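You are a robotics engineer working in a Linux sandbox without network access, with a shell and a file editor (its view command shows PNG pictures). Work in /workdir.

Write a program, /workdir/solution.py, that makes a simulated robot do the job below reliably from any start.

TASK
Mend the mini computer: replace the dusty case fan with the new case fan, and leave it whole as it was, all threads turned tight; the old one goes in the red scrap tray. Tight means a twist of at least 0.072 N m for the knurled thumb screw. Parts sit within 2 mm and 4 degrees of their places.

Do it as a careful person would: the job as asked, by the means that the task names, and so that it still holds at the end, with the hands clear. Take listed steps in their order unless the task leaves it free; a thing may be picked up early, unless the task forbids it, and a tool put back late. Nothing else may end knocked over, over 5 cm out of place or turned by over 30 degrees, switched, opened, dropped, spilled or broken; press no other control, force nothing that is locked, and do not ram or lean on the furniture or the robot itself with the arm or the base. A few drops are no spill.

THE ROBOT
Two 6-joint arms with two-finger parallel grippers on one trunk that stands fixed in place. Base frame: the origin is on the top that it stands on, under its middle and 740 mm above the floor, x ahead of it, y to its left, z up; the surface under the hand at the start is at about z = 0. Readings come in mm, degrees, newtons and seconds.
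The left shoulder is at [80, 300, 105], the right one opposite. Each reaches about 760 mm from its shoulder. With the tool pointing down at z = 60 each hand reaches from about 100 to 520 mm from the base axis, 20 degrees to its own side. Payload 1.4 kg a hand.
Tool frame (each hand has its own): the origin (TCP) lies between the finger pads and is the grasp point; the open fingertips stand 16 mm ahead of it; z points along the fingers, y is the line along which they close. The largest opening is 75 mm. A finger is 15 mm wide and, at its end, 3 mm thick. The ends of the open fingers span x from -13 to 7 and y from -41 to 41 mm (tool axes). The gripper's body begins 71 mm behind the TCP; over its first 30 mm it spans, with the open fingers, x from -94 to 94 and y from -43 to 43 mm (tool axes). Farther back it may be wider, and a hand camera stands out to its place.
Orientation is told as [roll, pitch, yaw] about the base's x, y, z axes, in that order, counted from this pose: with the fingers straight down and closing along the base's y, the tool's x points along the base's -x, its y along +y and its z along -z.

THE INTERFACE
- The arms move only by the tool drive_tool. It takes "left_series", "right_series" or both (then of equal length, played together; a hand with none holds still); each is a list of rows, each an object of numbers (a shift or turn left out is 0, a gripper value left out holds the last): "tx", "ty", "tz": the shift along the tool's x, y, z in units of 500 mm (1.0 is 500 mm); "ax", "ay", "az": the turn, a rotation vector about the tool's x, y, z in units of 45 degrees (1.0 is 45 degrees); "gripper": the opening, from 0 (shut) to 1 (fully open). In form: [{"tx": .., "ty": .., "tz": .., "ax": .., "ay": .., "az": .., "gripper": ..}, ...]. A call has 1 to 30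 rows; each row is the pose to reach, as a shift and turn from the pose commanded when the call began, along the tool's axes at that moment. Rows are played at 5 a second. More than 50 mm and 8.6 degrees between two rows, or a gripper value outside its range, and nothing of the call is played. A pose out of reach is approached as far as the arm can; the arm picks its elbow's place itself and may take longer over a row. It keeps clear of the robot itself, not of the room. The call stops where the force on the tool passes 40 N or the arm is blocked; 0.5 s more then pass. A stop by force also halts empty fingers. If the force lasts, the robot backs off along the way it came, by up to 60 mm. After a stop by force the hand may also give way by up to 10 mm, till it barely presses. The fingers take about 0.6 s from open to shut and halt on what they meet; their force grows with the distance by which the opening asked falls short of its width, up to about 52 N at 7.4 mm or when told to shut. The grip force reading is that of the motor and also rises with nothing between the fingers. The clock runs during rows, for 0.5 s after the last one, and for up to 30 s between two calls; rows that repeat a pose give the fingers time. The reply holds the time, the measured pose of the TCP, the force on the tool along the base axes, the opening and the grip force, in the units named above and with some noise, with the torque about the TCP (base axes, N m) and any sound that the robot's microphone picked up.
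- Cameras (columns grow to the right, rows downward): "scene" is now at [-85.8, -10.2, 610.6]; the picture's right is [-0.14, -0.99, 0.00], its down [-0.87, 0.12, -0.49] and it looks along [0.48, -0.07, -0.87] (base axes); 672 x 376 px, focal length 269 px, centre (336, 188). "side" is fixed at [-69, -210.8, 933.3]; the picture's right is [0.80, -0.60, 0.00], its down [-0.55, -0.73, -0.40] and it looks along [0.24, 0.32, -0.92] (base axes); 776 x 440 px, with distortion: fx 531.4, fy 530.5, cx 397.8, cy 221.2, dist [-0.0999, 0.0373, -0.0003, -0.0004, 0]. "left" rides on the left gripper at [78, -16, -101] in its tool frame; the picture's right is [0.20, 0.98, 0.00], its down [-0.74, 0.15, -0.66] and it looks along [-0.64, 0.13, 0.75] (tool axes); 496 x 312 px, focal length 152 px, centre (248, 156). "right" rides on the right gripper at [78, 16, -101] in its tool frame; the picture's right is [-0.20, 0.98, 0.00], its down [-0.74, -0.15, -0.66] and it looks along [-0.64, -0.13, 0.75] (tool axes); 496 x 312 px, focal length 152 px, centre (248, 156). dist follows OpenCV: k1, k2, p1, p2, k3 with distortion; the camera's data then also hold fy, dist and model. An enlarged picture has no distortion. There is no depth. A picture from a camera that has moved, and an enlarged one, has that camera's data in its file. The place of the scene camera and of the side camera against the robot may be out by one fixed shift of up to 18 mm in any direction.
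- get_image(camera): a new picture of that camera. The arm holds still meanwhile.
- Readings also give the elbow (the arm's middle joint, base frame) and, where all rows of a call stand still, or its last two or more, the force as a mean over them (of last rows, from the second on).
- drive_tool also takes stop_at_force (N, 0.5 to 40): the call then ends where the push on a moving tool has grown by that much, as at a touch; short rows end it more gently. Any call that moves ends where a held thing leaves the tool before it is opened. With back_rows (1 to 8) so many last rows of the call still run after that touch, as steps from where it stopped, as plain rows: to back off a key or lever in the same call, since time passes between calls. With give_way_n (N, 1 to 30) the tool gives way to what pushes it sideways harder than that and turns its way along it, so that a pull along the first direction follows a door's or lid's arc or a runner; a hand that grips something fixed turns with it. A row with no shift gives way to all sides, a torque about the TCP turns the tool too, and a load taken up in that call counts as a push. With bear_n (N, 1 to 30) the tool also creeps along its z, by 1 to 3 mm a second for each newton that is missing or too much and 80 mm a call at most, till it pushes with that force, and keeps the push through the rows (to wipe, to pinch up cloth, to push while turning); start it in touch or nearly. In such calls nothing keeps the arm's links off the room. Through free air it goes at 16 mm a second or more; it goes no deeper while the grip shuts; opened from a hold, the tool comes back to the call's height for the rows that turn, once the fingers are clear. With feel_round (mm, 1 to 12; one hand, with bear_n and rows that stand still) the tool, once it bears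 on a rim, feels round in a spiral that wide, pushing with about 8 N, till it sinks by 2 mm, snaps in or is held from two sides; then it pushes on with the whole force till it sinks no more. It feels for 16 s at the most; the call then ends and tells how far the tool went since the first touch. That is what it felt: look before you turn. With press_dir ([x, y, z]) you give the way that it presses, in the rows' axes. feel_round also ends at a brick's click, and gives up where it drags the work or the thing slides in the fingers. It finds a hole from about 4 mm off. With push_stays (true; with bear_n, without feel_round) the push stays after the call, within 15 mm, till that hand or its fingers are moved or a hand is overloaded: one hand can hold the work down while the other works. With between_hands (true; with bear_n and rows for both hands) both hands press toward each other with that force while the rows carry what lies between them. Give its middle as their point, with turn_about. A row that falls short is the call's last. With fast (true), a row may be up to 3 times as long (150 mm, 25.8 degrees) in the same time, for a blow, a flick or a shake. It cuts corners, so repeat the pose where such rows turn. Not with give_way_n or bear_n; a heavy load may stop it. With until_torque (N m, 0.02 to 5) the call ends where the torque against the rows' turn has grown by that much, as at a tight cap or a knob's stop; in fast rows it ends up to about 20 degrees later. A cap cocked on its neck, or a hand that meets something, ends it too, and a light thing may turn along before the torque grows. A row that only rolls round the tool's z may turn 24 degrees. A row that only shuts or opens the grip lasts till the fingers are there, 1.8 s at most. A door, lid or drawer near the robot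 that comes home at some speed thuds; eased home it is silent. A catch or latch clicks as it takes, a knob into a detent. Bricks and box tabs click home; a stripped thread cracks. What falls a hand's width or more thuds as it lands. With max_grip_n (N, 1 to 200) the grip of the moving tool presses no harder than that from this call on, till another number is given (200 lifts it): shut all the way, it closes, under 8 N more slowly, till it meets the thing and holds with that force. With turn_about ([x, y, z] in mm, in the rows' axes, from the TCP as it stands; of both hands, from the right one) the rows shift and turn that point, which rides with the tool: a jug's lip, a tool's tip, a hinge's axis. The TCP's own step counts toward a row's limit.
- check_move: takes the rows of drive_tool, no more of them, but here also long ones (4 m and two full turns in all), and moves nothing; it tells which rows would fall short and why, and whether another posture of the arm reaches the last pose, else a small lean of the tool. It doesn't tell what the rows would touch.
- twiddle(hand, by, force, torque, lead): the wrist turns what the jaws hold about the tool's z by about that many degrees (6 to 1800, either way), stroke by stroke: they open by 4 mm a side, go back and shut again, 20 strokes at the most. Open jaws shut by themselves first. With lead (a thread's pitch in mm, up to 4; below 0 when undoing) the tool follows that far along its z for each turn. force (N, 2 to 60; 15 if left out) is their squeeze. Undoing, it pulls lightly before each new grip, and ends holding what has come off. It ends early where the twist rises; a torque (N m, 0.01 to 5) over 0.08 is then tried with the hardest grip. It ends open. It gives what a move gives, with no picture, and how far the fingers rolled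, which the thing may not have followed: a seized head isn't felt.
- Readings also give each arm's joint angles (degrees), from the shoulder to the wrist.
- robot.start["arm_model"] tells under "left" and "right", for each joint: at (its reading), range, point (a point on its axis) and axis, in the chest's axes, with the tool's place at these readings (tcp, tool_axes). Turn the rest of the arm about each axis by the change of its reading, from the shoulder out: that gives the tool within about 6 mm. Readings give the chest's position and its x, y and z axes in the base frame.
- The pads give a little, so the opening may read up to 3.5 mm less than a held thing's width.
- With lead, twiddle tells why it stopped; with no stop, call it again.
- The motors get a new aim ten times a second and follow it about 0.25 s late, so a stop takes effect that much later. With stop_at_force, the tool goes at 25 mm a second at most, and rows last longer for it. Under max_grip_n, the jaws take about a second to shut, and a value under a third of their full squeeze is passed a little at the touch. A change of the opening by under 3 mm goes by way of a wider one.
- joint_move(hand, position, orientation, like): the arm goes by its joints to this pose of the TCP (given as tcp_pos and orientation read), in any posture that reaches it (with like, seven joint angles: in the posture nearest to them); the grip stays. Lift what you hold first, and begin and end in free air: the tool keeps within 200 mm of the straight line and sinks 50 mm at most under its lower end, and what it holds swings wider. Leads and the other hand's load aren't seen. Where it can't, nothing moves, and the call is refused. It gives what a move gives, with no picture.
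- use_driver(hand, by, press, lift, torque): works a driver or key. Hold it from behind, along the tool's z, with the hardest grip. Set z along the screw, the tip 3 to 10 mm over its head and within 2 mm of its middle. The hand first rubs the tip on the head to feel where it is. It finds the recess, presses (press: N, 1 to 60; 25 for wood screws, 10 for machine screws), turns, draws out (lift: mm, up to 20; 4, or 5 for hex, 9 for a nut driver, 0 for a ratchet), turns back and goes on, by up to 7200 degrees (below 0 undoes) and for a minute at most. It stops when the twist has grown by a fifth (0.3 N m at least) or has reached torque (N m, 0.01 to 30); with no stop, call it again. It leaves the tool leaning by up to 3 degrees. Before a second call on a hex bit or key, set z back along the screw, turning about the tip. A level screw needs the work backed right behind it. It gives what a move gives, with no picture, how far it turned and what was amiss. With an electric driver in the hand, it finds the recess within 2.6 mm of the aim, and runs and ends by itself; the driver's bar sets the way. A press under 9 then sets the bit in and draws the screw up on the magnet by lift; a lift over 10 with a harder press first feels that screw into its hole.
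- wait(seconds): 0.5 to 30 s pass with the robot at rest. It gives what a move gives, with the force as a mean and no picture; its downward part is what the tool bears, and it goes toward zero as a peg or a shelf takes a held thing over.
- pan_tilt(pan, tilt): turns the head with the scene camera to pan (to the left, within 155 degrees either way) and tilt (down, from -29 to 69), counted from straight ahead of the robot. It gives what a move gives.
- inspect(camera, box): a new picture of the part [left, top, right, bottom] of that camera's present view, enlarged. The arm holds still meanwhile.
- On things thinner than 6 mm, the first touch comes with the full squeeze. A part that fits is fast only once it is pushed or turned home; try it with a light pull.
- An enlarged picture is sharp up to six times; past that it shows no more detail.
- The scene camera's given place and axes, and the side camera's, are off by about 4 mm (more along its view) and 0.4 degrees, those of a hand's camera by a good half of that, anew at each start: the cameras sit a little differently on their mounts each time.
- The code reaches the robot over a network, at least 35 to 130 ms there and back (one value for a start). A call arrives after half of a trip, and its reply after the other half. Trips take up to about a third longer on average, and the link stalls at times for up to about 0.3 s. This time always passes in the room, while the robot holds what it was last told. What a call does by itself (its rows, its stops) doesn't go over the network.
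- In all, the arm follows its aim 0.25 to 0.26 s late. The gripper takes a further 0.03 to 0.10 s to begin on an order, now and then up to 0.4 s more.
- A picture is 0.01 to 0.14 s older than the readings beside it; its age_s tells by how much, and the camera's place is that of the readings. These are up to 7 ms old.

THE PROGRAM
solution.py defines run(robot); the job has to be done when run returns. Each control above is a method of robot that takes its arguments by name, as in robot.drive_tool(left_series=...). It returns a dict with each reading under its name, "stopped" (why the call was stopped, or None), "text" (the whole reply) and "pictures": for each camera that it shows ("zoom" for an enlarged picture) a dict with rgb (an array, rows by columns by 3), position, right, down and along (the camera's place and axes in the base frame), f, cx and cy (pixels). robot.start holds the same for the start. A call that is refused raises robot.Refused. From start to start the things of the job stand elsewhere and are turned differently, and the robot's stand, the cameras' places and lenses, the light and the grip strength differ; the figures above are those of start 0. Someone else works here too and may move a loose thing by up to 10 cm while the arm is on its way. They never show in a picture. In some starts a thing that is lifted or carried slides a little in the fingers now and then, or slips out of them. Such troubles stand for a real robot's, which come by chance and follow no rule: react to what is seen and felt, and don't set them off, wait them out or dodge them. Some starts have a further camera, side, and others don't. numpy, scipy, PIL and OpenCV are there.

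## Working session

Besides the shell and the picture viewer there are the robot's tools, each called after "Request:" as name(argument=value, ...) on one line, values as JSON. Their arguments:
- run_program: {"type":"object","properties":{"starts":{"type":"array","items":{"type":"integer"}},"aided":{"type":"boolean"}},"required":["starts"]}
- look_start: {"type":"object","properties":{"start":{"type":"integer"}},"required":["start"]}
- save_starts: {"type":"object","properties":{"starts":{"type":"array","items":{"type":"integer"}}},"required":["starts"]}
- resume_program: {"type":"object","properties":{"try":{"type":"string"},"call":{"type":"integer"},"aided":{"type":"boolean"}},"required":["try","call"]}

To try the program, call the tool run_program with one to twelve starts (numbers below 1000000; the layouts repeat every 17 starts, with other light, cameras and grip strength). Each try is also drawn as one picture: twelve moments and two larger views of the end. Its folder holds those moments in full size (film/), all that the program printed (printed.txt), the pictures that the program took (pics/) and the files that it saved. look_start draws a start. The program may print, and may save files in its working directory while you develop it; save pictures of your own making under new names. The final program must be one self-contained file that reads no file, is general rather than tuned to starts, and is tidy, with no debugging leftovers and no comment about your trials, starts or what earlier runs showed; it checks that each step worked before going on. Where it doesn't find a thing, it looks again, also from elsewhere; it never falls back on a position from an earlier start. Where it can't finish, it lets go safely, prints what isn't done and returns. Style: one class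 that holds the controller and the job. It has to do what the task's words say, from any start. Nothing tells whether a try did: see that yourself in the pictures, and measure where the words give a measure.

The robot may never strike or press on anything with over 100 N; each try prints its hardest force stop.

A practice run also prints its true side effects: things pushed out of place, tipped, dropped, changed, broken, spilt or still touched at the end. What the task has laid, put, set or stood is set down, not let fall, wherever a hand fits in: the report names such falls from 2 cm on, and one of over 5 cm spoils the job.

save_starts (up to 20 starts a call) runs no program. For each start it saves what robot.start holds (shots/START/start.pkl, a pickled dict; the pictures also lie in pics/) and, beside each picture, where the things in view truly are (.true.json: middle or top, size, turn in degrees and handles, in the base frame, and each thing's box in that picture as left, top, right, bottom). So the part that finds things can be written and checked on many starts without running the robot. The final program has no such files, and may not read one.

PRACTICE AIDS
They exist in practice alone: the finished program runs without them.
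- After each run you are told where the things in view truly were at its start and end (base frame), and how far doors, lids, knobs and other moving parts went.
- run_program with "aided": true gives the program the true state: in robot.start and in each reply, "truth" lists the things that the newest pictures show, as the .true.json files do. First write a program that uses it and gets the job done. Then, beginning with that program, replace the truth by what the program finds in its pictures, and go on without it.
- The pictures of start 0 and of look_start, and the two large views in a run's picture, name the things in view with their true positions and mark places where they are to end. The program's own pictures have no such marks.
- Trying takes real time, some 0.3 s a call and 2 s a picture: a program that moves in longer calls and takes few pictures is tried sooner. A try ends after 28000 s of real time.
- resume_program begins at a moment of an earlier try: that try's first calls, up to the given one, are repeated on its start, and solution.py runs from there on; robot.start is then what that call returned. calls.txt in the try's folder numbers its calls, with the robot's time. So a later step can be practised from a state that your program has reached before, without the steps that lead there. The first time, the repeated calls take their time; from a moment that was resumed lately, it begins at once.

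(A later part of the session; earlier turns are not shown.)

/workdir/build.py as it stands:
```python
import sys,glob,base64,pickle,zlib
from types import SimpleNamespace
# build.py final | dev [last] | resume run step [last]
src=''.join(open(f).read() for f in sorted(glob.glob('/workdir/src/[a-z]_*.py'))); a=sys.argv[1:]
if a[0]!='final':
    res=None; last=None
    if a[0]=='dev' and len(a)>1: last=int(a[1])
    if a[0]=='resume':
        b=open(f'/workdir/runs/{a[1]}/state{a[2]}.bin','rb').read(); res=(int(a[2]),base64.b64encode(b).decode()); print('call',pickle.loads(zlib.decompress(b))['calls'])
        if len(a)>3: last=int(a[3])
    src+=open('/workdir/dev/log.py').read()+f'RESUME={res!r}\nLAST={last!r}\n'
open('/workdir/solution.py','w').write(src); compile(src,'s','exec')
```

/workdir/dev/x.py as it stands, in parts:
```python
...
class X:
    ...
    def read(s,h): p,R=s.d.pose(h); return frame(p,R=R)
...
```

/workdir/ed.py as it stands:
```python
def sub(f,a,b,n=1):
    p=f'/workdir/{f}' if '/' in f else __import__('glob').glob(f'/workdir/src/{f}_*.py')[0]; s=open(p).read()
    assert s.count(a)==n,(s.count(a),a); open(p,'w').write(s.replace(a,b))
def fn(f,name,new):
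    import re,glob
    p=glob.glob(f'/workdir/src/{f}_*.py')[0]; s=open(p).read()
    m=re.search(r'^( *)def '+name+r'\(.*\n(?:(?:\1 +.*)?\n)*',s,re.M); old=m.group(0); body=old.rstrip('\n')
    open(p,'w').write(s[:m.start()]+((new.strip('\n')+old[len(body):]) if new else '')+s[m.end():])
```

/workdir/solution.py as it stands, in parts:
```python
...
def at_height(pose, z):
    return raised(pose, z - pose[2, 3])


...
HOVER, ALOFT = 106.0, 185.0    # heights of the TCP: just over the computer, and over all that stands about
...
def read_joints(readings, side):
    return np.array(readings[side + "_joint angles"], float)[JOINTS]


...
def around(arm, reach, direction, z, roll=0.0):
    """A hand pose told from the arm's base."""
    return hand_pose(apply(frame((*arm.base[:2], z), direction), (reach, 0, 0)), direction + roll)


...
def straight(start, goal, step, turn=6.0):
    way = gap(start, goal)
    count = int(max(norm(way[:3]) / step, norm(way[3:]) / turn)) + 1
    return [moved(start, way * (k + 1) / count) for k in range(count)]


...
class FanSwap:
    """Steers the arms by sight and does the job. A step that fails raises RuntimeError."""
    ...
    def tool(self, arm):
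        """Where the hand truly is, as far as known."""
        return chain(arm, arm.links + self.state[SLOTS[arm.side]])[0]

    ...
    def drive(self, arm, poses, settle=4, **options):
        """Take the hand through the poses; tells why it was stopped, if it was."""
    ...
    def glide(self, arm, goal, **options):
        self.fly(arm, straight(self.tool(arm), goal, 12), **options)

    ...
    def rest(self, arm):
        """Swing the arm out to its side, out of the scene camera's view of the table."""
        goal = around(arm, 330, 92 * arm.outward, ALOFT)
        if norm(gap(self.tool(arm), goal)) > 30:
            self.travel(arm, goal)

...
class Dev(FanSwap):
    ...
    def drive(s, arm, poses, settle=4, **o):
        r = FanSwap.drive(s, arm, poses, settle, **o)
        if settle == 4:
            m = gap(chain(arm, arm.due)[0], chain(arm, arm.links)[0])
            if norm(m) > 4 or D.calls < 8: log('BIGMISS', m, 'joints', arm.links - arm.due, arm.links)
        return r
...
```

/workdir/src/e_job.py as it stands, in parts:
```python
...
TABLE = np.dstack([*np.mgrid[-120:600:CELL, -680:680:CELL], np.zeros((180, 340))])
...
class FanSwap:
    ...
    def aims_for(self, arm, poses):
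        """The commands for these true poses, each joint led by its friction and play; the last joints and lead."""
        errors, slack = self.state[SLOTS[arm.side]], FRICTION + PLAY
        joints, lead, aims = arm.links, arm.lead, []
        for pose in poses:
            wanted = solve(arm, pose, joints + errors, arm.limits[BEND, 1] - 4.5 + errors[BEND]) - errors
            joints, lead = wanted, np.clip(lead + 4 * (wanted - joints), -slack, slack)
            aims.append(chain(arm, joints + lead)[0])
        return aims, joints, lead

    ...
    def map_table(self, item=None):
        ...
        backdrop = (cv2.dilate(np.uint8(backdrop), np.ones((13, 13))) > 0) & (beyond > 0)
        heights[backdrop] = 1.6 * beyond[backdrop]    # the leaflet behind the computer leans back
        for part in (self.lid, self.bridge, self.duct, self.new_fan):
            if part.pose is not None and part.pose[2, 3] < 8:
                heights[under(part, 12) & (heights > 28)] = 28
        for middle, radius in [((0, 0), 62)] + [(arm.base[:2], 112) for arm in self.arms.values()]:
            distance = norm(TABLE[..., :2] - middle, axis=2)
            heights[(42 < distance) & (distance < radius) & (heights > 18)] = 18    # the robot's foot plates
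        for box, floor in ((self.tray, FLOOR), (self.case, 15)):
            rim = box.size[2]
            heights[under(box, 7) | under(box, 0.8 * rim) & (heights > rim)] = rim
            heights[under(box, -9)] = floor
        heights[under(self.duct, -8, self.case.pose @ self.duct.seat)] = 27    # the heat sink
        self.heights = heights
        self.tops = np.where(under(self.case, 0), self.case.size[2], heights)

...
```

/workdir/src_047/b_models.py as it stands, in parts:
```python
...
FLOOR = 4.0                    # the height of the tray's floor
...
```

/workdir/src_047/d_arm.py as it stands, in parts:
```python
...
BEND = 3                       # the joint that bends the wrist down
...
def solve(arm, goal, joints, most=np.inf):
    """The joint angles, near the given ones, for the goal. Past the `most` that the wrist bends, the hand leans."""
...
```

```bash
cd /workdir && cat > probe48.py <<'EOF'

def run(robot):
    np.set_printoptions(precision=1, suppress=True, linewidth=200)
    job = FanSwap(robot)
    for arm in job.arms.values():
        job.glide(arm, at_height(job.tool(arm), ALOFT))
        job.rest(arm)
        for reach, z in ((330,185),(360,185),(390,185),(420,185),(450,185),(480,185),(450,150),(420,150),(330,185)):
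            s = job.drive(arm, straight(job.tool(arm), around(arm, reach, 60*arm.outward if 0 else 92*arm.outward, z), 12))
            print(arm.side, reach, z, s, 'due', arm.due, 'links', arm.links, 'raw', read_joints(job.now, arm.side), job.now[arm.side+'_force'], job.now[arm.side+'_wrist_torque'])
EOF
python build.py final && cat probe48.py >> solution.py
```

```text
(no output)
```

Request:
run_program(starts=[58,3], aided=true)

```text
start 58: the program ran to its end; ended at 61 s after 24 calls; force stops 0; side effects: none; picture: runs/048_start58/film.png
truly, at the start (base frame, mm): new case fan middle [24.0, 137.0, 5.0], turned 52.0 degrees; mini computer lid middle [265.0, 130.0, 63.0], turned -90.0 degrees; knurled thumb screw middle [206.0, 71.0, 63.0], turned -90.0 degrees; scrap top [240.0, -70.0, 4.0], turned -90.0 degrees; green cross screwdriver middle [381.0, 485.0, 70.0], turned -90.0 degrees; leaflet middle [471.0, -30.0, 133.0], turned -85.0 degrees; screwdriver foot middle [380.0, 485.0, 20.0], turned -90.0 degrees; mini computer middle [265.0, 130.0, 29.0], turned -90.0 degrees; netbook blower middle [288.0, 480.0, 4.0], turned -90.0 degrees; red scrap tray middle [240.0, -70.0, 15.0], turned -90.0 degrees; screw rail middle [200.0, 465.0, 9.0], turned -90.0 degrees; flat netbook battery middle [290.0, 592.0, 17.0], turned 0.0 degrees; battery rest middle [290.0, 585.0, 6.0], turned 0.0 degrees; black pack lid middle [345.0, -560.0, 14.0], turned -90.0 degrees; nickel contact plate middle [167.0, -490.0, 15.0], turned -90.0 degrees; green guard board middle [222.0, -550.0, 15.0], turned -90.0 degrees
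truly, at the end (base frame, mm): new case fan middle [24.0, 137.0, 5.0], turned 52.0 degrees; mini computer lid middle [265.0, 130.0, 63.0], turned -90.0 degrees; knurled thumb screw middle [206.0, 71.0, 63.0], turned -90.0 degrees; scrap top [240.0, -70.0, 4.0], turned -90.0 degrees; nickel contact plate middle [167.0, -530.0, 15.0], turned -90.0 degrees; slotted parts block middle [182.0, -550.0, 7.0], turned -90.0 degrees; nickel contact plate middle [167.0, -490.0, 15.0], turned -90.0 degrees; screw rail middle [200.0, 465.0, 9.0], turned -90.0 degrees; green guard board middle [222.0, -550.0, 15.0], turned -90.0 degrees; flat netbook battery middle [290.0, 592.0, 17.0], turned 0.0 degrees; battery rest middle [290.0, 585.0, 6.0], turned 0.0 degrees; netbook blower middle [288.0, 480.0, 4.0], turned -90.0 degrees; blue netbook middle [285.0, 800.0, 13.0], turned -90.0 degrees; green cross screwdriver middle [381.0, 485.0, 70.0], turned -90.0 degrees; black pack lid middle [345.0, -560.0, 14.0], turned -90.0 degrees; screwdriver foot middle [380.0, 485.0, 20.0], turned -90.0 degrees
36.8  84.2  89.9   0. ] raw [-91.9  39.4  36.8  84.3  89.8   0. ] [0.5, 5.5, 3.5] [0.01, -0.05, 0.03]
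left 480 185 None due [-92.   45.   27.5  83.5  90.    0. ] links [-91.9  46.3  24.8  84.3  90.2   0. ] raw [-91.8  46.6  24.4  84.6  90.3   0. ] [0.2, -0.1, 1.6] [0.03, -0.04, 0.05]
left 450 150 None due [-92.   42.4  39.6  83.5  90.    0. ] links [-91.9  42.6  39.5  83.1  90.2  -0. ] raw [-92.1  42.5  39.4  83.1  90.1  -0.1] [0.1, 10.0, 3.7] [0.01, 0.04, 0.05]
left 420 150 None due [-92.   36.9  48.9  83.5  90.    0. ] links [-92.2  36.8  49.1  83.6  89.7  -0.2] raw [-92.4  36.8  49.   83.7  89.6  -0.2] [-0.2, 9.8, 3.6] [-0.01, 0.05, 0.07]
left 330 185 None due [-92.   16.2  71.3  83.5  90.   -0. ] links [-92.   16.   71.7  83.3  90.2  -0.2] raw [-91.9  16.   71.8  83.2  90.2  -0.3] [-1.3, 4.6, 1.9] [-0.03, -0.04, -0.07]
right 330 185 None due [-92.   16.2  71.3  83.5  90.   -0. ] links [-92.1  16.4  71.2  83.4  90.1  -0.2] raw [-91.9  16.3  71.3  83.3  90.1  -0.2] [-0.4, -4.6, 3.2] [0.06, 0.03, 0.05]
right 360 185 None due [-92.   21.7  63.8  83.5  90.   -0. ] links [-91.9  21.5  64.2  83.3  90.1   0. ] raw [-91.8  21.6  64.2  83.2  90.1   0. ] [0.1, 7.1, -4.5] [0.02, 0.03, 0.02]
right 390 185 None due [-92.   27.3  55.8  83.5  90.   -0. ] links [-91.9  27.5  55.2  83.6  90.1   0. ] raw [-92.1  27.5  55.3  83.6  90.    0. ] [0.1, 8.4, -4.7] [-0.05, 0.05, 0.07]
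right 420 185 None due [-92.   32.9  47.2  83.5  90.   -0. ] links [-91.9  33.3  46.3  83.6  90.    0.3] raw [-92.1  33.3  46.4  83.5  89.9   0.3] [-0.1, 10.1, -5.3] [-0.05, 0.06, 0.0]
right 450 185 None due [-92.   38.7  37.9  83.5  90.   -0. ] links [-92.   38.7  37.6  83.3  90.    0.2] raw [-92.1  38.8  37.5  83.2  89.9   0.1] [-0.4, 9.5, -5.7] [-0.01, 0.03, -0.05]
right 480 185 None due [-92.   45.   27.5  83.5  90.   -0. ] links [-92.   44.9  27.6  83.9  90.   -0. ] raw [-92.1  44.8  27.9  83.8  90.    0. ] [0.2, -1.0, 2.5] [0.05, -0.03, -0.07]
right 450 150 None due [-92.   42.4  39.6  83.5  90.   -0. ] links [-92.   42.2  39.2  83.4  90.   -0. ] raw [-92.2  42.2  39.1  83.4  89.8  -0.1] [-0.7, 9.7, -4.5] [-0.01, -0.01, -0.02]
right 420 150 None due [-92.   36.9  48.9  83.5  90.   -0. ] links [-92.   36.4  49.6  83.4  89.9  -0. ] raw [-92.2  36.4  49.5  83.4  89.8  -0.1] [0.8, 4.5, -4.1] [0.02, -0.02, -0.06]
right 330 185 None due [-92.   16.2  71.3  83.5  90.   -0. ] links [-91.8  16.   71.8  83.6  90.2   0.4] raw [-91.7  15.9  71.9  83.7  90.2   0.4] [-0.3, -7.1, 3.2] [0.04, -0.11, -0.07]

start 3: the program ran to its end; ended at 62 s after 24 calls; force stops 0; side effects: none; picture: runs/048_start3/film.png
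truly, at the start (base frame, mm): new case fan middle [208.0, 189.0, 5.0], turned 86.0 degrees; mini computer lid middle [265.0, 30.0, 63.0], turned -90.0 degrees; knurled thumb screw middle [206.0, -29.0, 63.0], turned -90.0 degrees; scrap top [240.0, -170.0, 4.0], turned -90.0 degrees; green cross screwdriver middle [381.0, 385.0, 70.0], turned -90.0 degrees; screwdriver foot middle [380.0, 385.0, 20.0], turned -90.0 degrees; netbook blower middle [288.0, 380.0, 4.0], turned -90.0 degrees; red scrap tray middle [240.0, -170.0, 15.0], turned -90.0 degrees; screw rail middle [200.0, 365.0, 9.0], turned -90.0 degrees; flat netbook battery middle [290.0, 492.0, 17.0], turned 0.0 degrees; battery rest middle [290.0, 485.0, 6.0], turned 0.0 degrees; leaflet middle [485.0, 26.0, 133.0], turned -94.0 degrees; mini computer middle [265.0, 30.0, 29.0], turned -90.0 degrees; black pack lid middle [345.0, -660.0, 14.0], turned -90.0 degrees; nickel contact plate middle [167.0, -590.0, 15.0], turned -90.0 degrees; green guard board middle [222.0, -650.0, 15.0], turned -90.0 degrees
truly, at the end (base frame, mm): new case fan middle [208.0, 189.0, 5.0], turned 86.0 degrees; mini computer lid middle [265.0, 30.0, 63.0], turned -90.0 degrees; knurled thumb screw middle [206.0, -29.0, 63.0], turned -90.0 degrees; scrap top [240.0, -170.0, 4.0], turned -90.0 degrees; nickel contact plate middle [167.0, -630.0, 15.0], turned -90.0 degrees; nickel contact plate middle [167.0, -670.0, 15.0], turned -90.0 degrees; nickel contact plate middle [167.0, -590.0, 15.0], turned -90.0 degrees; slotted parts block middle [182.0, -650.0, 7.0], turned -90.0 degrees; green guard board middle [222.0, -650.0, 15.0], turned -90.0 degrees; blue netbook middle [285.0, 700.0, 13.0], turned -90.0 degrees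; flat netbook battery middle [290.0, 492.0, 17.0], turned 0.0 degrees; battery rest middle [290.0, 485.0, 6.0], turned 0.0 degrees; black pack lid middle [345.0, -660.0, 14.0], turned -90.0 degrees; screw rail middle [200.0, 365.0, 9.0], turned -90.0 degrees; netbook blower middle [288.0, 380.0, 4.0], turned -90.0 degrees; green cross screwdriver middle [381.0, 385.0, 70.0], turned -90.0 degrees
 38.6  83.5  89.9  -0.1] raw [-92.1  38.8  38.6  83.6  89.9   0. ] [-0.5, 6.8, 4.3] [-0.06, -0.05, -0.04]
left 480 185 None due [-92.   45.1  27.5  83.5  90.    0. ] links [-92.1  44.4  28.9  83.5  89.9  -0.1] raw [-92.3  44.4  29.   83.5  89.9   0. ] [0.6, -9.1, -3.8] [-0.06, -0.02, -0.08]
left 450 150 None due [-92.   42.4  39.6  83.5  90.    0. ] links [-92.1  42.1  40.7  83.   89.9   0.3] raw [-92.1  42.1  40.7  83.   89.9   0.3] [-0.4, 10.5, 3.4] [-0.01, -0.04, 0.0]
left 420 150 None due [-92.   36.9  48.8  83.5  90.    0. ] links [-92.1  37.   49.   83.2  89.9  -0.1] raw [-92.1  36.8  49.2  83.2  89.9  -0.1] [-0.3, 9.9, 3.8] [0.02, -0.04, 0.03]
left 330 185 None due [-92.   16.2  71.3  83.5  90.    0. ] links [-92.1  16.2  71.2  83.4  89.9  -0.1] raw [-92.   16.1  71.3  83.5  90.    0. ] [0.0, 6.7, 3.1] [0.03, -0.06, 0.0]
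right 330 185 None due [-92.   16.2  71.3  83.5  90.    0. ] links [-92.   16.2  71.6  83.4  89.8   0.4] raw [-91.9  16.3  71.6  83.3  89.7   0.4] [-0.9, 3.9, -3.9] [0.09, 0.04, 0.03]
right 360 185 None due [-92.   21.8  63.7  83.5  90.    0. ] links [-92.   22.   63.4  83.4  89.8   0.3] raw [-91.9  22.   63.4  83.4  89.8   0.2] [0.1, 7.2, -4.9] [-0.04, -0.05, -0.03]
right 390 185 None due [-92.   27.3  55.8  83.5  90.    0. ] links [-92.   27.   56.1  83.5  89.8   0. ] raw [-91.8  27.1  56.1  83.5  89.9   0. ] [0.1, 8.3, -5.3] [0.0, -0.07, -0.08]
right 420 185 None due [-92.   32.9  47.2  83.5  90.    0. ] links [-92.   33.   47.4  83.5  90.   -0.1] raw [-92.   33.1  47.3  83.6  90.1  -0.1] [0.1, -5.7, 3.0] [0.02, 0.0, 0.0]
right 450 185 None due [-92.   38.8  37.9  83.5  90.    0. ] links [-92.   39.6  36.4  84.   90.   -0.2] raw [-92.1  39.6  36.5  84.   90.1  -0.3] [0.3, -3.9, 3.0] [-0.05, 0.02, 0.01]
right 480 185 None due [-92.   45.1  27.4  83.5  90.    0. ] links [-92.   47.2  23.   84.6  90.1   0.3] raw [-92.   47.9  21.9  85.2  90.1   0.4] [0.2, 6.2, -1.5] [-0.06, 0.06, 0.09]
right 450 150 None due [-92.   42.4  39.5  83.5  90.    0. ] links [-92.   43.6  37.7  84.1  90.1   0.3] raw [-92.   43.5  37.7  84.   90.    0.3] [0.3, -1.0, -2.2] [0.0, -0.02, -0.04]
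right 420 150 None due [-92.   36.9  48.8  83.5  90.    0. ] links [-92.   37.2  48.3  83.5  89.8  -0.1] raw [-92.   37.2  48.2  83.5  89.7  -0.1] [-0.4, -10.7, 4.4] [0.05, 0.06, -0.04]
right 330 185 None due [-92.   16.2  71.3  83.5  90.    0. ] links [-92.   16.2  71.3  83.1  89.8   0.3] raw [-91.9  16.1  71.3  83.1  89.8   0.3] [0.6, -7.0, 3.3] [-0.02, -0.05, -0.02]
```

```bash
cd /workdir && cat > probe48.py <<'EOF'

def run(robot):
    np.set_printoptions(precision=1, suppress=True, linewidth=200)
    job = FanSwap(robot)
    for arm in job.arms.values():
        job.glide(arm, at_height(job.tool(arm), ALOFT))
        for reach, z, roll in ((330,185,0),(450,185,0),(450,120,0),(450,120,40),(450,120,76),(450,185,76),(400,150,76),(330,185,76),(330,185,-76),(450,185,-76),(330,185,0)):
            s = job.drive(arm, straight(job.tool(arm), around(arm, reach, 6*arm.outward, z, roll), 12))
            print(arm.side[0], reach, z, roll, s, 'due', arm.due[3:], 'd', arm.links-arm.due, job.now[arm.side+'_force'])
EOF
python build.py final && cat probe48.py >> solution.py
```

```text
(no output)
```

Request:
run_program(starts=[58], aided=true)

```text
start 58: the program ran to its end; ended at 79 s after 24 calls; force stops 0; side effects: none; picture: runs/049_start58/film.png
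truly, at the start (base frame, mm): new case fan middle [24.0, 137.0, 5.0], turned 52.0 degrees; mini computer lid middle [265.0, 130.0, 63.0], turned -90.0 degrees; knurled thumb screw middle [206.0, 71.0, 63.0], turned -90.0 degrees; scrap top [240.0, -70.0, 4.0], turned -90.0 degrees; green cross screwdriver middle [381.0, 485.0, 70.0], turned -90.0 degrees; leaflet middle [471.0, -30.0, 133.0], turned -85.0 degrees; screwdriver foot middle [380.0, 485.0, 20.0], turned -90.0 degrees; mini computer middle [265.0, 130.0, 29.0], turned -90.0 degrees; netbook blower middle [288.0, 480.0, 4.0], turned -90.0 degrees; red scrap tray middle [240.0, -70.0, 15.0], turned -90.0 degrees; screw rail middle [200.0, 465.0, 9.0], turned -90.0 degrees; flat netbook battery middle [290.0, 592.0, 17.0], turned 0.0 degrees; battery rest middle [290.0, 585.0, 6.0], turned 0.0 degrees; black pack lid middle [345.0, -560.0, 14.0], turned -90.0 degrees; nickel contact plate middle [167.0, -490.0, 15.0], turned -90.0 degrees; green guard board middle [222.0, -550.0, 15.0], turned -90.0 degrees
truly, at the end (base frame, mm): new case fan middle [24.0, 137.0, 5.0], turned 52.0 degrees; mini computer lid middle [265.0, 130.0, 63.0], turned -90.0 degrees; knurled thumb screw middle [206.0, 71.0, 63.0], turned -90.0 degrees; scrap top [240.0, -70.0, 4.0], turned -90.0 degrees; green cross screwdriver middle [381.0, 485.0, 70.0], turned -90.0 degrees; screwdriver foot middle [380.0, 485.0, 20.0], turned -90.0 degrees; netbook blower middle [288.0, 480.0, 4.0], turned -90.0 degrees; mini computer middle [265.0, 130.0, 29.0], turned -90.0 degrees; black pack lid middle [345.0, -560.0, 14.0], turned -90.0 degrees; screw rail middle [200.0, 465.0, 9.0], turned -90.0 degrees; flat netbook battery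 middle [290.0, 592.0, 17.0], turned 0.0 degrees; nickel contact plate middle [167.0, -490.0, 15.0], turned -90.0 degrees; green guard board middle [222.0, -550.0, 15.0], turned -90.0 degrees; battery rest middle [290.0, 585.0, 6.0], turned 0.0 degrees; leaflet middle [449.0, -27.0, 133.0], turned -91.0 degrees; nickel contact plate middle [167.0, -530.0, 15.0], turned -90.0 degrees
l 330 185 0 None due [83.5 90.  -0. ] d [ 0.1 -0.2  0.  -0.   0.2  0.3] [5.3, -0.5, 1.4]
l 450 185 0 None due [83.5 90.   0. ] d [ 0.  -0.  -0.  -5.   0.2 -0.1] [-11.8, -1.9, -8.9]
l 450 120 0 None due [83.5 90.   0. ] d [ 0.  -0.6  1.  -5.1 -0.1 -0.1] [-4.2, 0.0, -2.0]
l 450 120 40 None due [83.5 89.5 37.1] d [-0.1  0.   0.4 -4.7 -0.2 -0.2] [-1.6, -1.1, -5.0]
l 450 120 76 None due [83.5 89.5 71.1] d [-0.1 -0.1  0.4 -3.5 -0.2  0. ] [9.0, 1.9, 1.5]
l 450 185 76 None due [83.5 88.4 71.8] d [ 0.  -0.1  0.3 -2.6 -0.  -0.2] [1.2, -1.1, -4.4]
l 400 150 76 None due [83.5 89.4 70.2] d [-0.1 -0.1  0.3 -1.1  0.1  0.1] [-2.3, -1.3, -4.1]
l 330 185 76 None due [83.5 89.1 68.7] d [ 0.  -0.4  0.4  0.5 -0.1  0.3] [6.0, 1.2, 3.8]
l 330 185 -76 None due [ 83.5  90.9 -68.7] d [-0.1 -0.4  0.5 -0.2 -0.1 -0.1] [6.6, -0.1, 3.0]
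l 450 185 -76 None due [ 83.5  91.6 -71.8] d [-0.1 -0.1  0.7 -2.7 -0.1 -0.1] [6.8, 0.0, 2.3]
l 330 185 0 None due [83.5 90.   0. ] d [ 0.1 -0.2  0.4 -0.   0.1 -0. ] [3.4, 0.1, 1.0]
r 330 185 0 None due [83.5 90.  -0. ] d [ 0.1 -0.   0.4  0.   0.1 -0.2] [-0.5, 0.5, 0.5]
r 450 185 0 None due [83.5 90.  -0. ] d [ 0.1 -0.2  0.6  0.2  0.1 -0.1] [-9.8, 0.7, -4.4]
r 450 120 0 None due [83.5 90.  -0. ] d [-0.2 -0.6  1.5 -0.6 -0.   0. ] [-9.5, 1.0, -4.3]
r 450 120 40 None due [ 83.5  90.5 -37.1] d [-0.1  0.1 -0.5  0.2 -0.  -0.1] [4.8, -0.5, 2.2]
r 450 120 76 None due [ 83.5  90.5 -71.1] d [ 0.   0.   0.2 -0.7 -0.   0.2] [-0.5, -0.1, -0.8]
r 450 185 76 None due [ 83.5  91.6 -71.8] d [ 0.1  0.2 -0.1  0.1 -0.  -0.1] [7.6, 0.5, 2.1]
r 400 150 76 None due [ 83.5  90.6 -70.2] d [ 0.1  0.2 -0.2 -0.1 -0.1  0.2] [8.6, -1.5, 2.7]
r 330 185 76 None due [ 83.5  90.9 -68.7] d [ 0.2  0.3 -0.3  0.1  0.   0.3] [5.4, -0.6, 3.5]
r 330 185 -76 None due [83.5 89.1 68.7] d [ 0.  -0.   0.2 -0.2 -0.1  0.2] [5.4, -1.7, 3.3]
r 450 185 -76 None due [83.5 88.4 71.8] d [-0.   0.4 -0.6  1.   0.  -0.2] [-7.5, 0.5, -2.9]
r 330 185 0 None due [83.5 90.  -0. ] d [-0.   0.2 -0.3 -0.2  0.  -0. ] [3.4, -1.6, 2.3]
```

View /workdir/runs/047_start58/film.png

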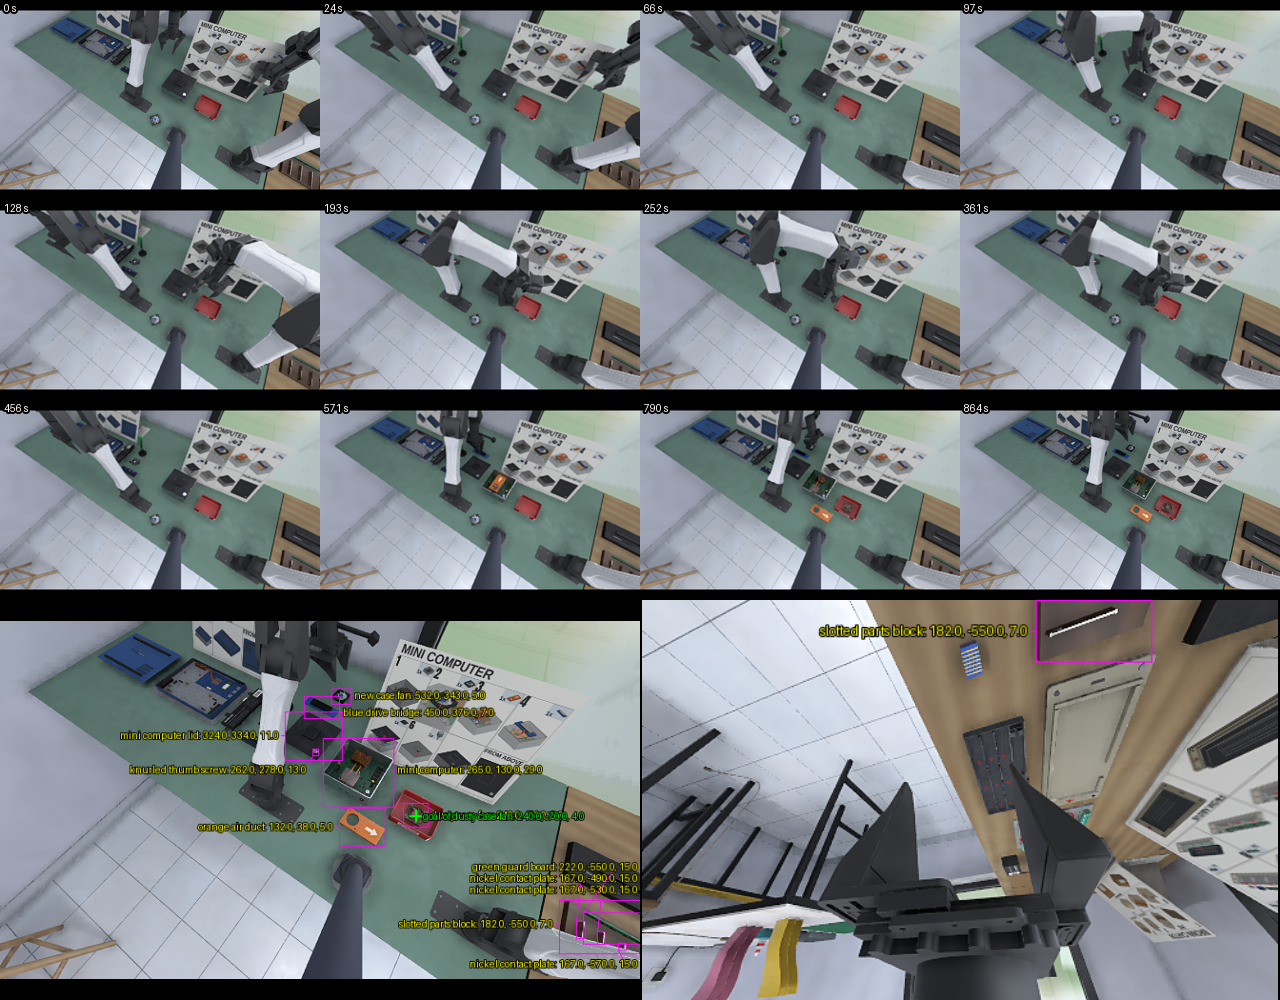

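```bash
cd /workdir && cat > t31.py <<'EOF'
import pickle,zlib,glob,numpy as np
np.set_printoptions(precision=1,suppress=True,linewidth=200)
for f in sorted(glob.glob('runs/04[3-7]*/state6.bin')):
    d=pickle.loads(zlib.decompress(open(f,'rb').read())); s=d['state']; print(f.split('/')[1],int(f.split('start')[1].split('/')[0])%17,s[:6],s[6:12])
EOF
python t31.py
```

```text
043_start62 11 [ 1.4 -0.4  0.9 -3.1 -0.8  0.1] [-1.5  0.   1.   0.3 -0.8  0.6]
043_start63 12 [-1.3  0.2  0.9  0.8 -0.8  2.2] [ 1.9 -0.3  0.9 -2.2  2.8 -0.4]
043_start64 13 [ 1.2  1.1 -0.2  0.9  3.5  0.9] [ 0.9 -0.3  1.1 -0.3  1.3 -0.8]
043_start65 14 [-3.2 -0.2  2.6  1.9 -0.5  1.7] [ 2.2 -0.1  0.6 -4.1  0.   2.4]
043_start66 15 [ 0.8 -0.4  1.6 -2.  -0.5  6.2] [-0.4 -0.5  1.3 -0.3  2.1 -0.1]
043_start67 16 [ 0.9  0.1  0.4 -0.7  1.6 -2.5] [ 0.5 -0.2  1.  -0.9  1.5  4. ]
043_start68 0 [ 1.1 -0.5  1.1 -1.1  0.2  2. ] [-0.6  0.1  1.3  0.8  0.6 -0.7]
043_start69 1 [ 2.   0.4  0.4  0.6  0.8 -6.4] [-0.5  0.3  0.7  2.8  0.7 -0.9]
043_start70 2 [ 0.3 -0.   0.5 -2.   0.6  0.4] [ 0.2  0.3  0.1 -2.4 -0.9 -4.5]
043_start73 5 [-0.2  0.5 -0.  -1.1  2.1 -0.4] [ 1.2 -0.1 -0.  -3.5  0.7  1.2]
043_start75 7 [-3.1  0.4  1.5  4.4 -0.9  0.9] [ 3.3 -0.5  1.2 -2.4  1.1  3.6]
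043_start76 8 [-0.9 -0.   1.2  1.9  0.1 -2.1] [ 1.2 -0.1  1.1 -0.6  0.6  1.2]
044_start58 7 [-2.7  0.4  1.6  4.2 -0.8  1.1] [ 3.3 -0.6  1.3 -2.2  0.8  3.9]
044_start65 14 [-3.1 -0.1  2.4  1.9 -0.5  1.7] [ 2.1 -0.2  0.5 -3.9  0.   2.5]
044_start66 15 [ 0.8 -0.6  1.8 -2.1 -0.5  6.1] [-0.3 -0.3  1.1 -0.2  2.1  0.1]
044_start75 7 [-3.1  0.4  1.4  4.4 -0.9  0.9] [ 3.4 -0.5  1.2 -2.4  1.2  3.7]
046_start55 4 [-0.6  0.   0.9 -0.2  1.   2.7] [ 0.2  0.3  0.3 -1.4 -1.3 -0.5]
046_start58 7 [-2.7  0.2  1.7  4.4 -0.8  1.2] [ 3.4 -0.5  1.1 -2.1  0.8  3.8]
046_start59 8 [-0.9  0.1  1.3  1.7  0.3 -2.1] [ 1.  -0.3  1.3 -0.8  0.5  1.3]
046_start65 14 [-3.  -0.2  2.5  1.9 -0.6  1.9] [ 2.3 -0.2  0.6 -4.   0.   2.5]
046_start66 15 [ 0.6 -0.5  1.7 -2.1 -0.3  5.8] [-0.5 -0.3  1.1 -0.3  2.1  0. ]
046_start75 7 [-2.9  0.2  1.5  4.5 -0.9  1. ] [ 3.4 -0.5  1.3 -2.5  1.1  3.6]
047_start31 14 [-2.8  0.1  2.1  2.1 -0.7  1.6] [ 2.  -0.5  0.9 -3.7 -0.3  2.3]
047_start58 7 [-2.8  0.3  1.6  4.4 -0.8  1.1] [ 3.3 -0.3  1.  -2.2  0.9  3.8]
047_start65 14 [-3.3 -0.1  2.4  1.9 -0.5  1.6] [ 2.1 -0.1  0.6 -4.   0.   2.4]
047_start66 15 [ 0.6 -0.4  1.6 -2.1 -0.4  5.8] [-0.5 -0.3  1.2 -0.3  2.1  0. ]
047_start73 5 [-0.2  0.8 -0.4 -1.   2.1 -0.6] [ 0.9 -0.1  0.  -3.5  0.6  1. ]
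047_start75 7 [-2.9  0.3  1.5  4.4 -0.9  1. ] [ 3.4 -0.6  1.3 -2.6  1.2  3.7]
```

```bash
cd /workdir && python - <<'EOF'
from ed import *
sub('e','''        joints, lead, aims = arm.links, arm.lead, []
        for pose in poses:
            wanted = solve(arm, pose, joints + errors, arm.limits[BEND, 1] - 4.5 + errors[BEND]) - errors
''','''        joints, lead, aims = arm.links, arm.lead, []
        for pose in poses:
            wanted = solve(arm, pose, joints + errors, arm.limits[BEND, 1] - 4.5 + min(errors[BEND], 0)) - errors
''')
sub('e','''        for box, floor in ((self.tray, FLOOR), (self.case, 15)):
''','''        heights[TABLE[..., 0] < -64] = 0    # the floor shows behind the robot
        for box, floor in ((self.tray, FLOOR), (self.case, 15)):
''')
EOF
python t30.py | head -14; awk 'length>120' src/*.py; python build.py dev && python smoke.py 3 | tail -3
```

```text
047_start58 [  7.7 135.6  -0.4] 54.099999999999994
3.4 y-90 t0 [0. 0.] roll72 s3.4 c0.0 [ 43. 110. 150.]
8.4 y90 t0 [0. 0.] roll-108 s8.4 c0.0 [-28. 161. 150.]
8.8 y-90 t20 [-0.  -4.4] roll72 s2.2 c0.0 [ 81.  82. 126.]
12.7 y-90 t20 [0.  4.4] roll72 s6.1 c0.0 [  1. 140. 156.]
13.2 y180 t20 [ 4.4 -0. ] roll-18 s6.5 c0.0 [ 12. 142. 156.]
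13.8 y90 t20 [-0.  -4.4] roll-108 s7.2 c0.0 [ 14. 131. 156.]
15.4 y90 t20 [0.  4.4] roll-108 s8.8 c0.0 [-66. 189. 126.]
18.4 y90 t35 [-0.  -7.5] roll-108 s6.8 c0.0 [ 45. 108. 149.]
19.7 y-90 t35 [0.  7.5] roll72 s8.0 c0.0 [-30. 163. 149.]
20.4 y90 t35 [0.  7.5] roll-108 s8.8 c0.0 [-88. 205.  99.]
22.0 y-90 t35 [-0.  -7.5] roll72 s2.0 c8.3 [104.  66.  99.]
26.8 y180 t0 [0. 0.] roll-18 s2.8 c24.0 [-18. 100. 150.]
047_start75 [  7.8 135.2  -0.7] -36.0
The thumb screw bears 0.00 N m.
Done.
```

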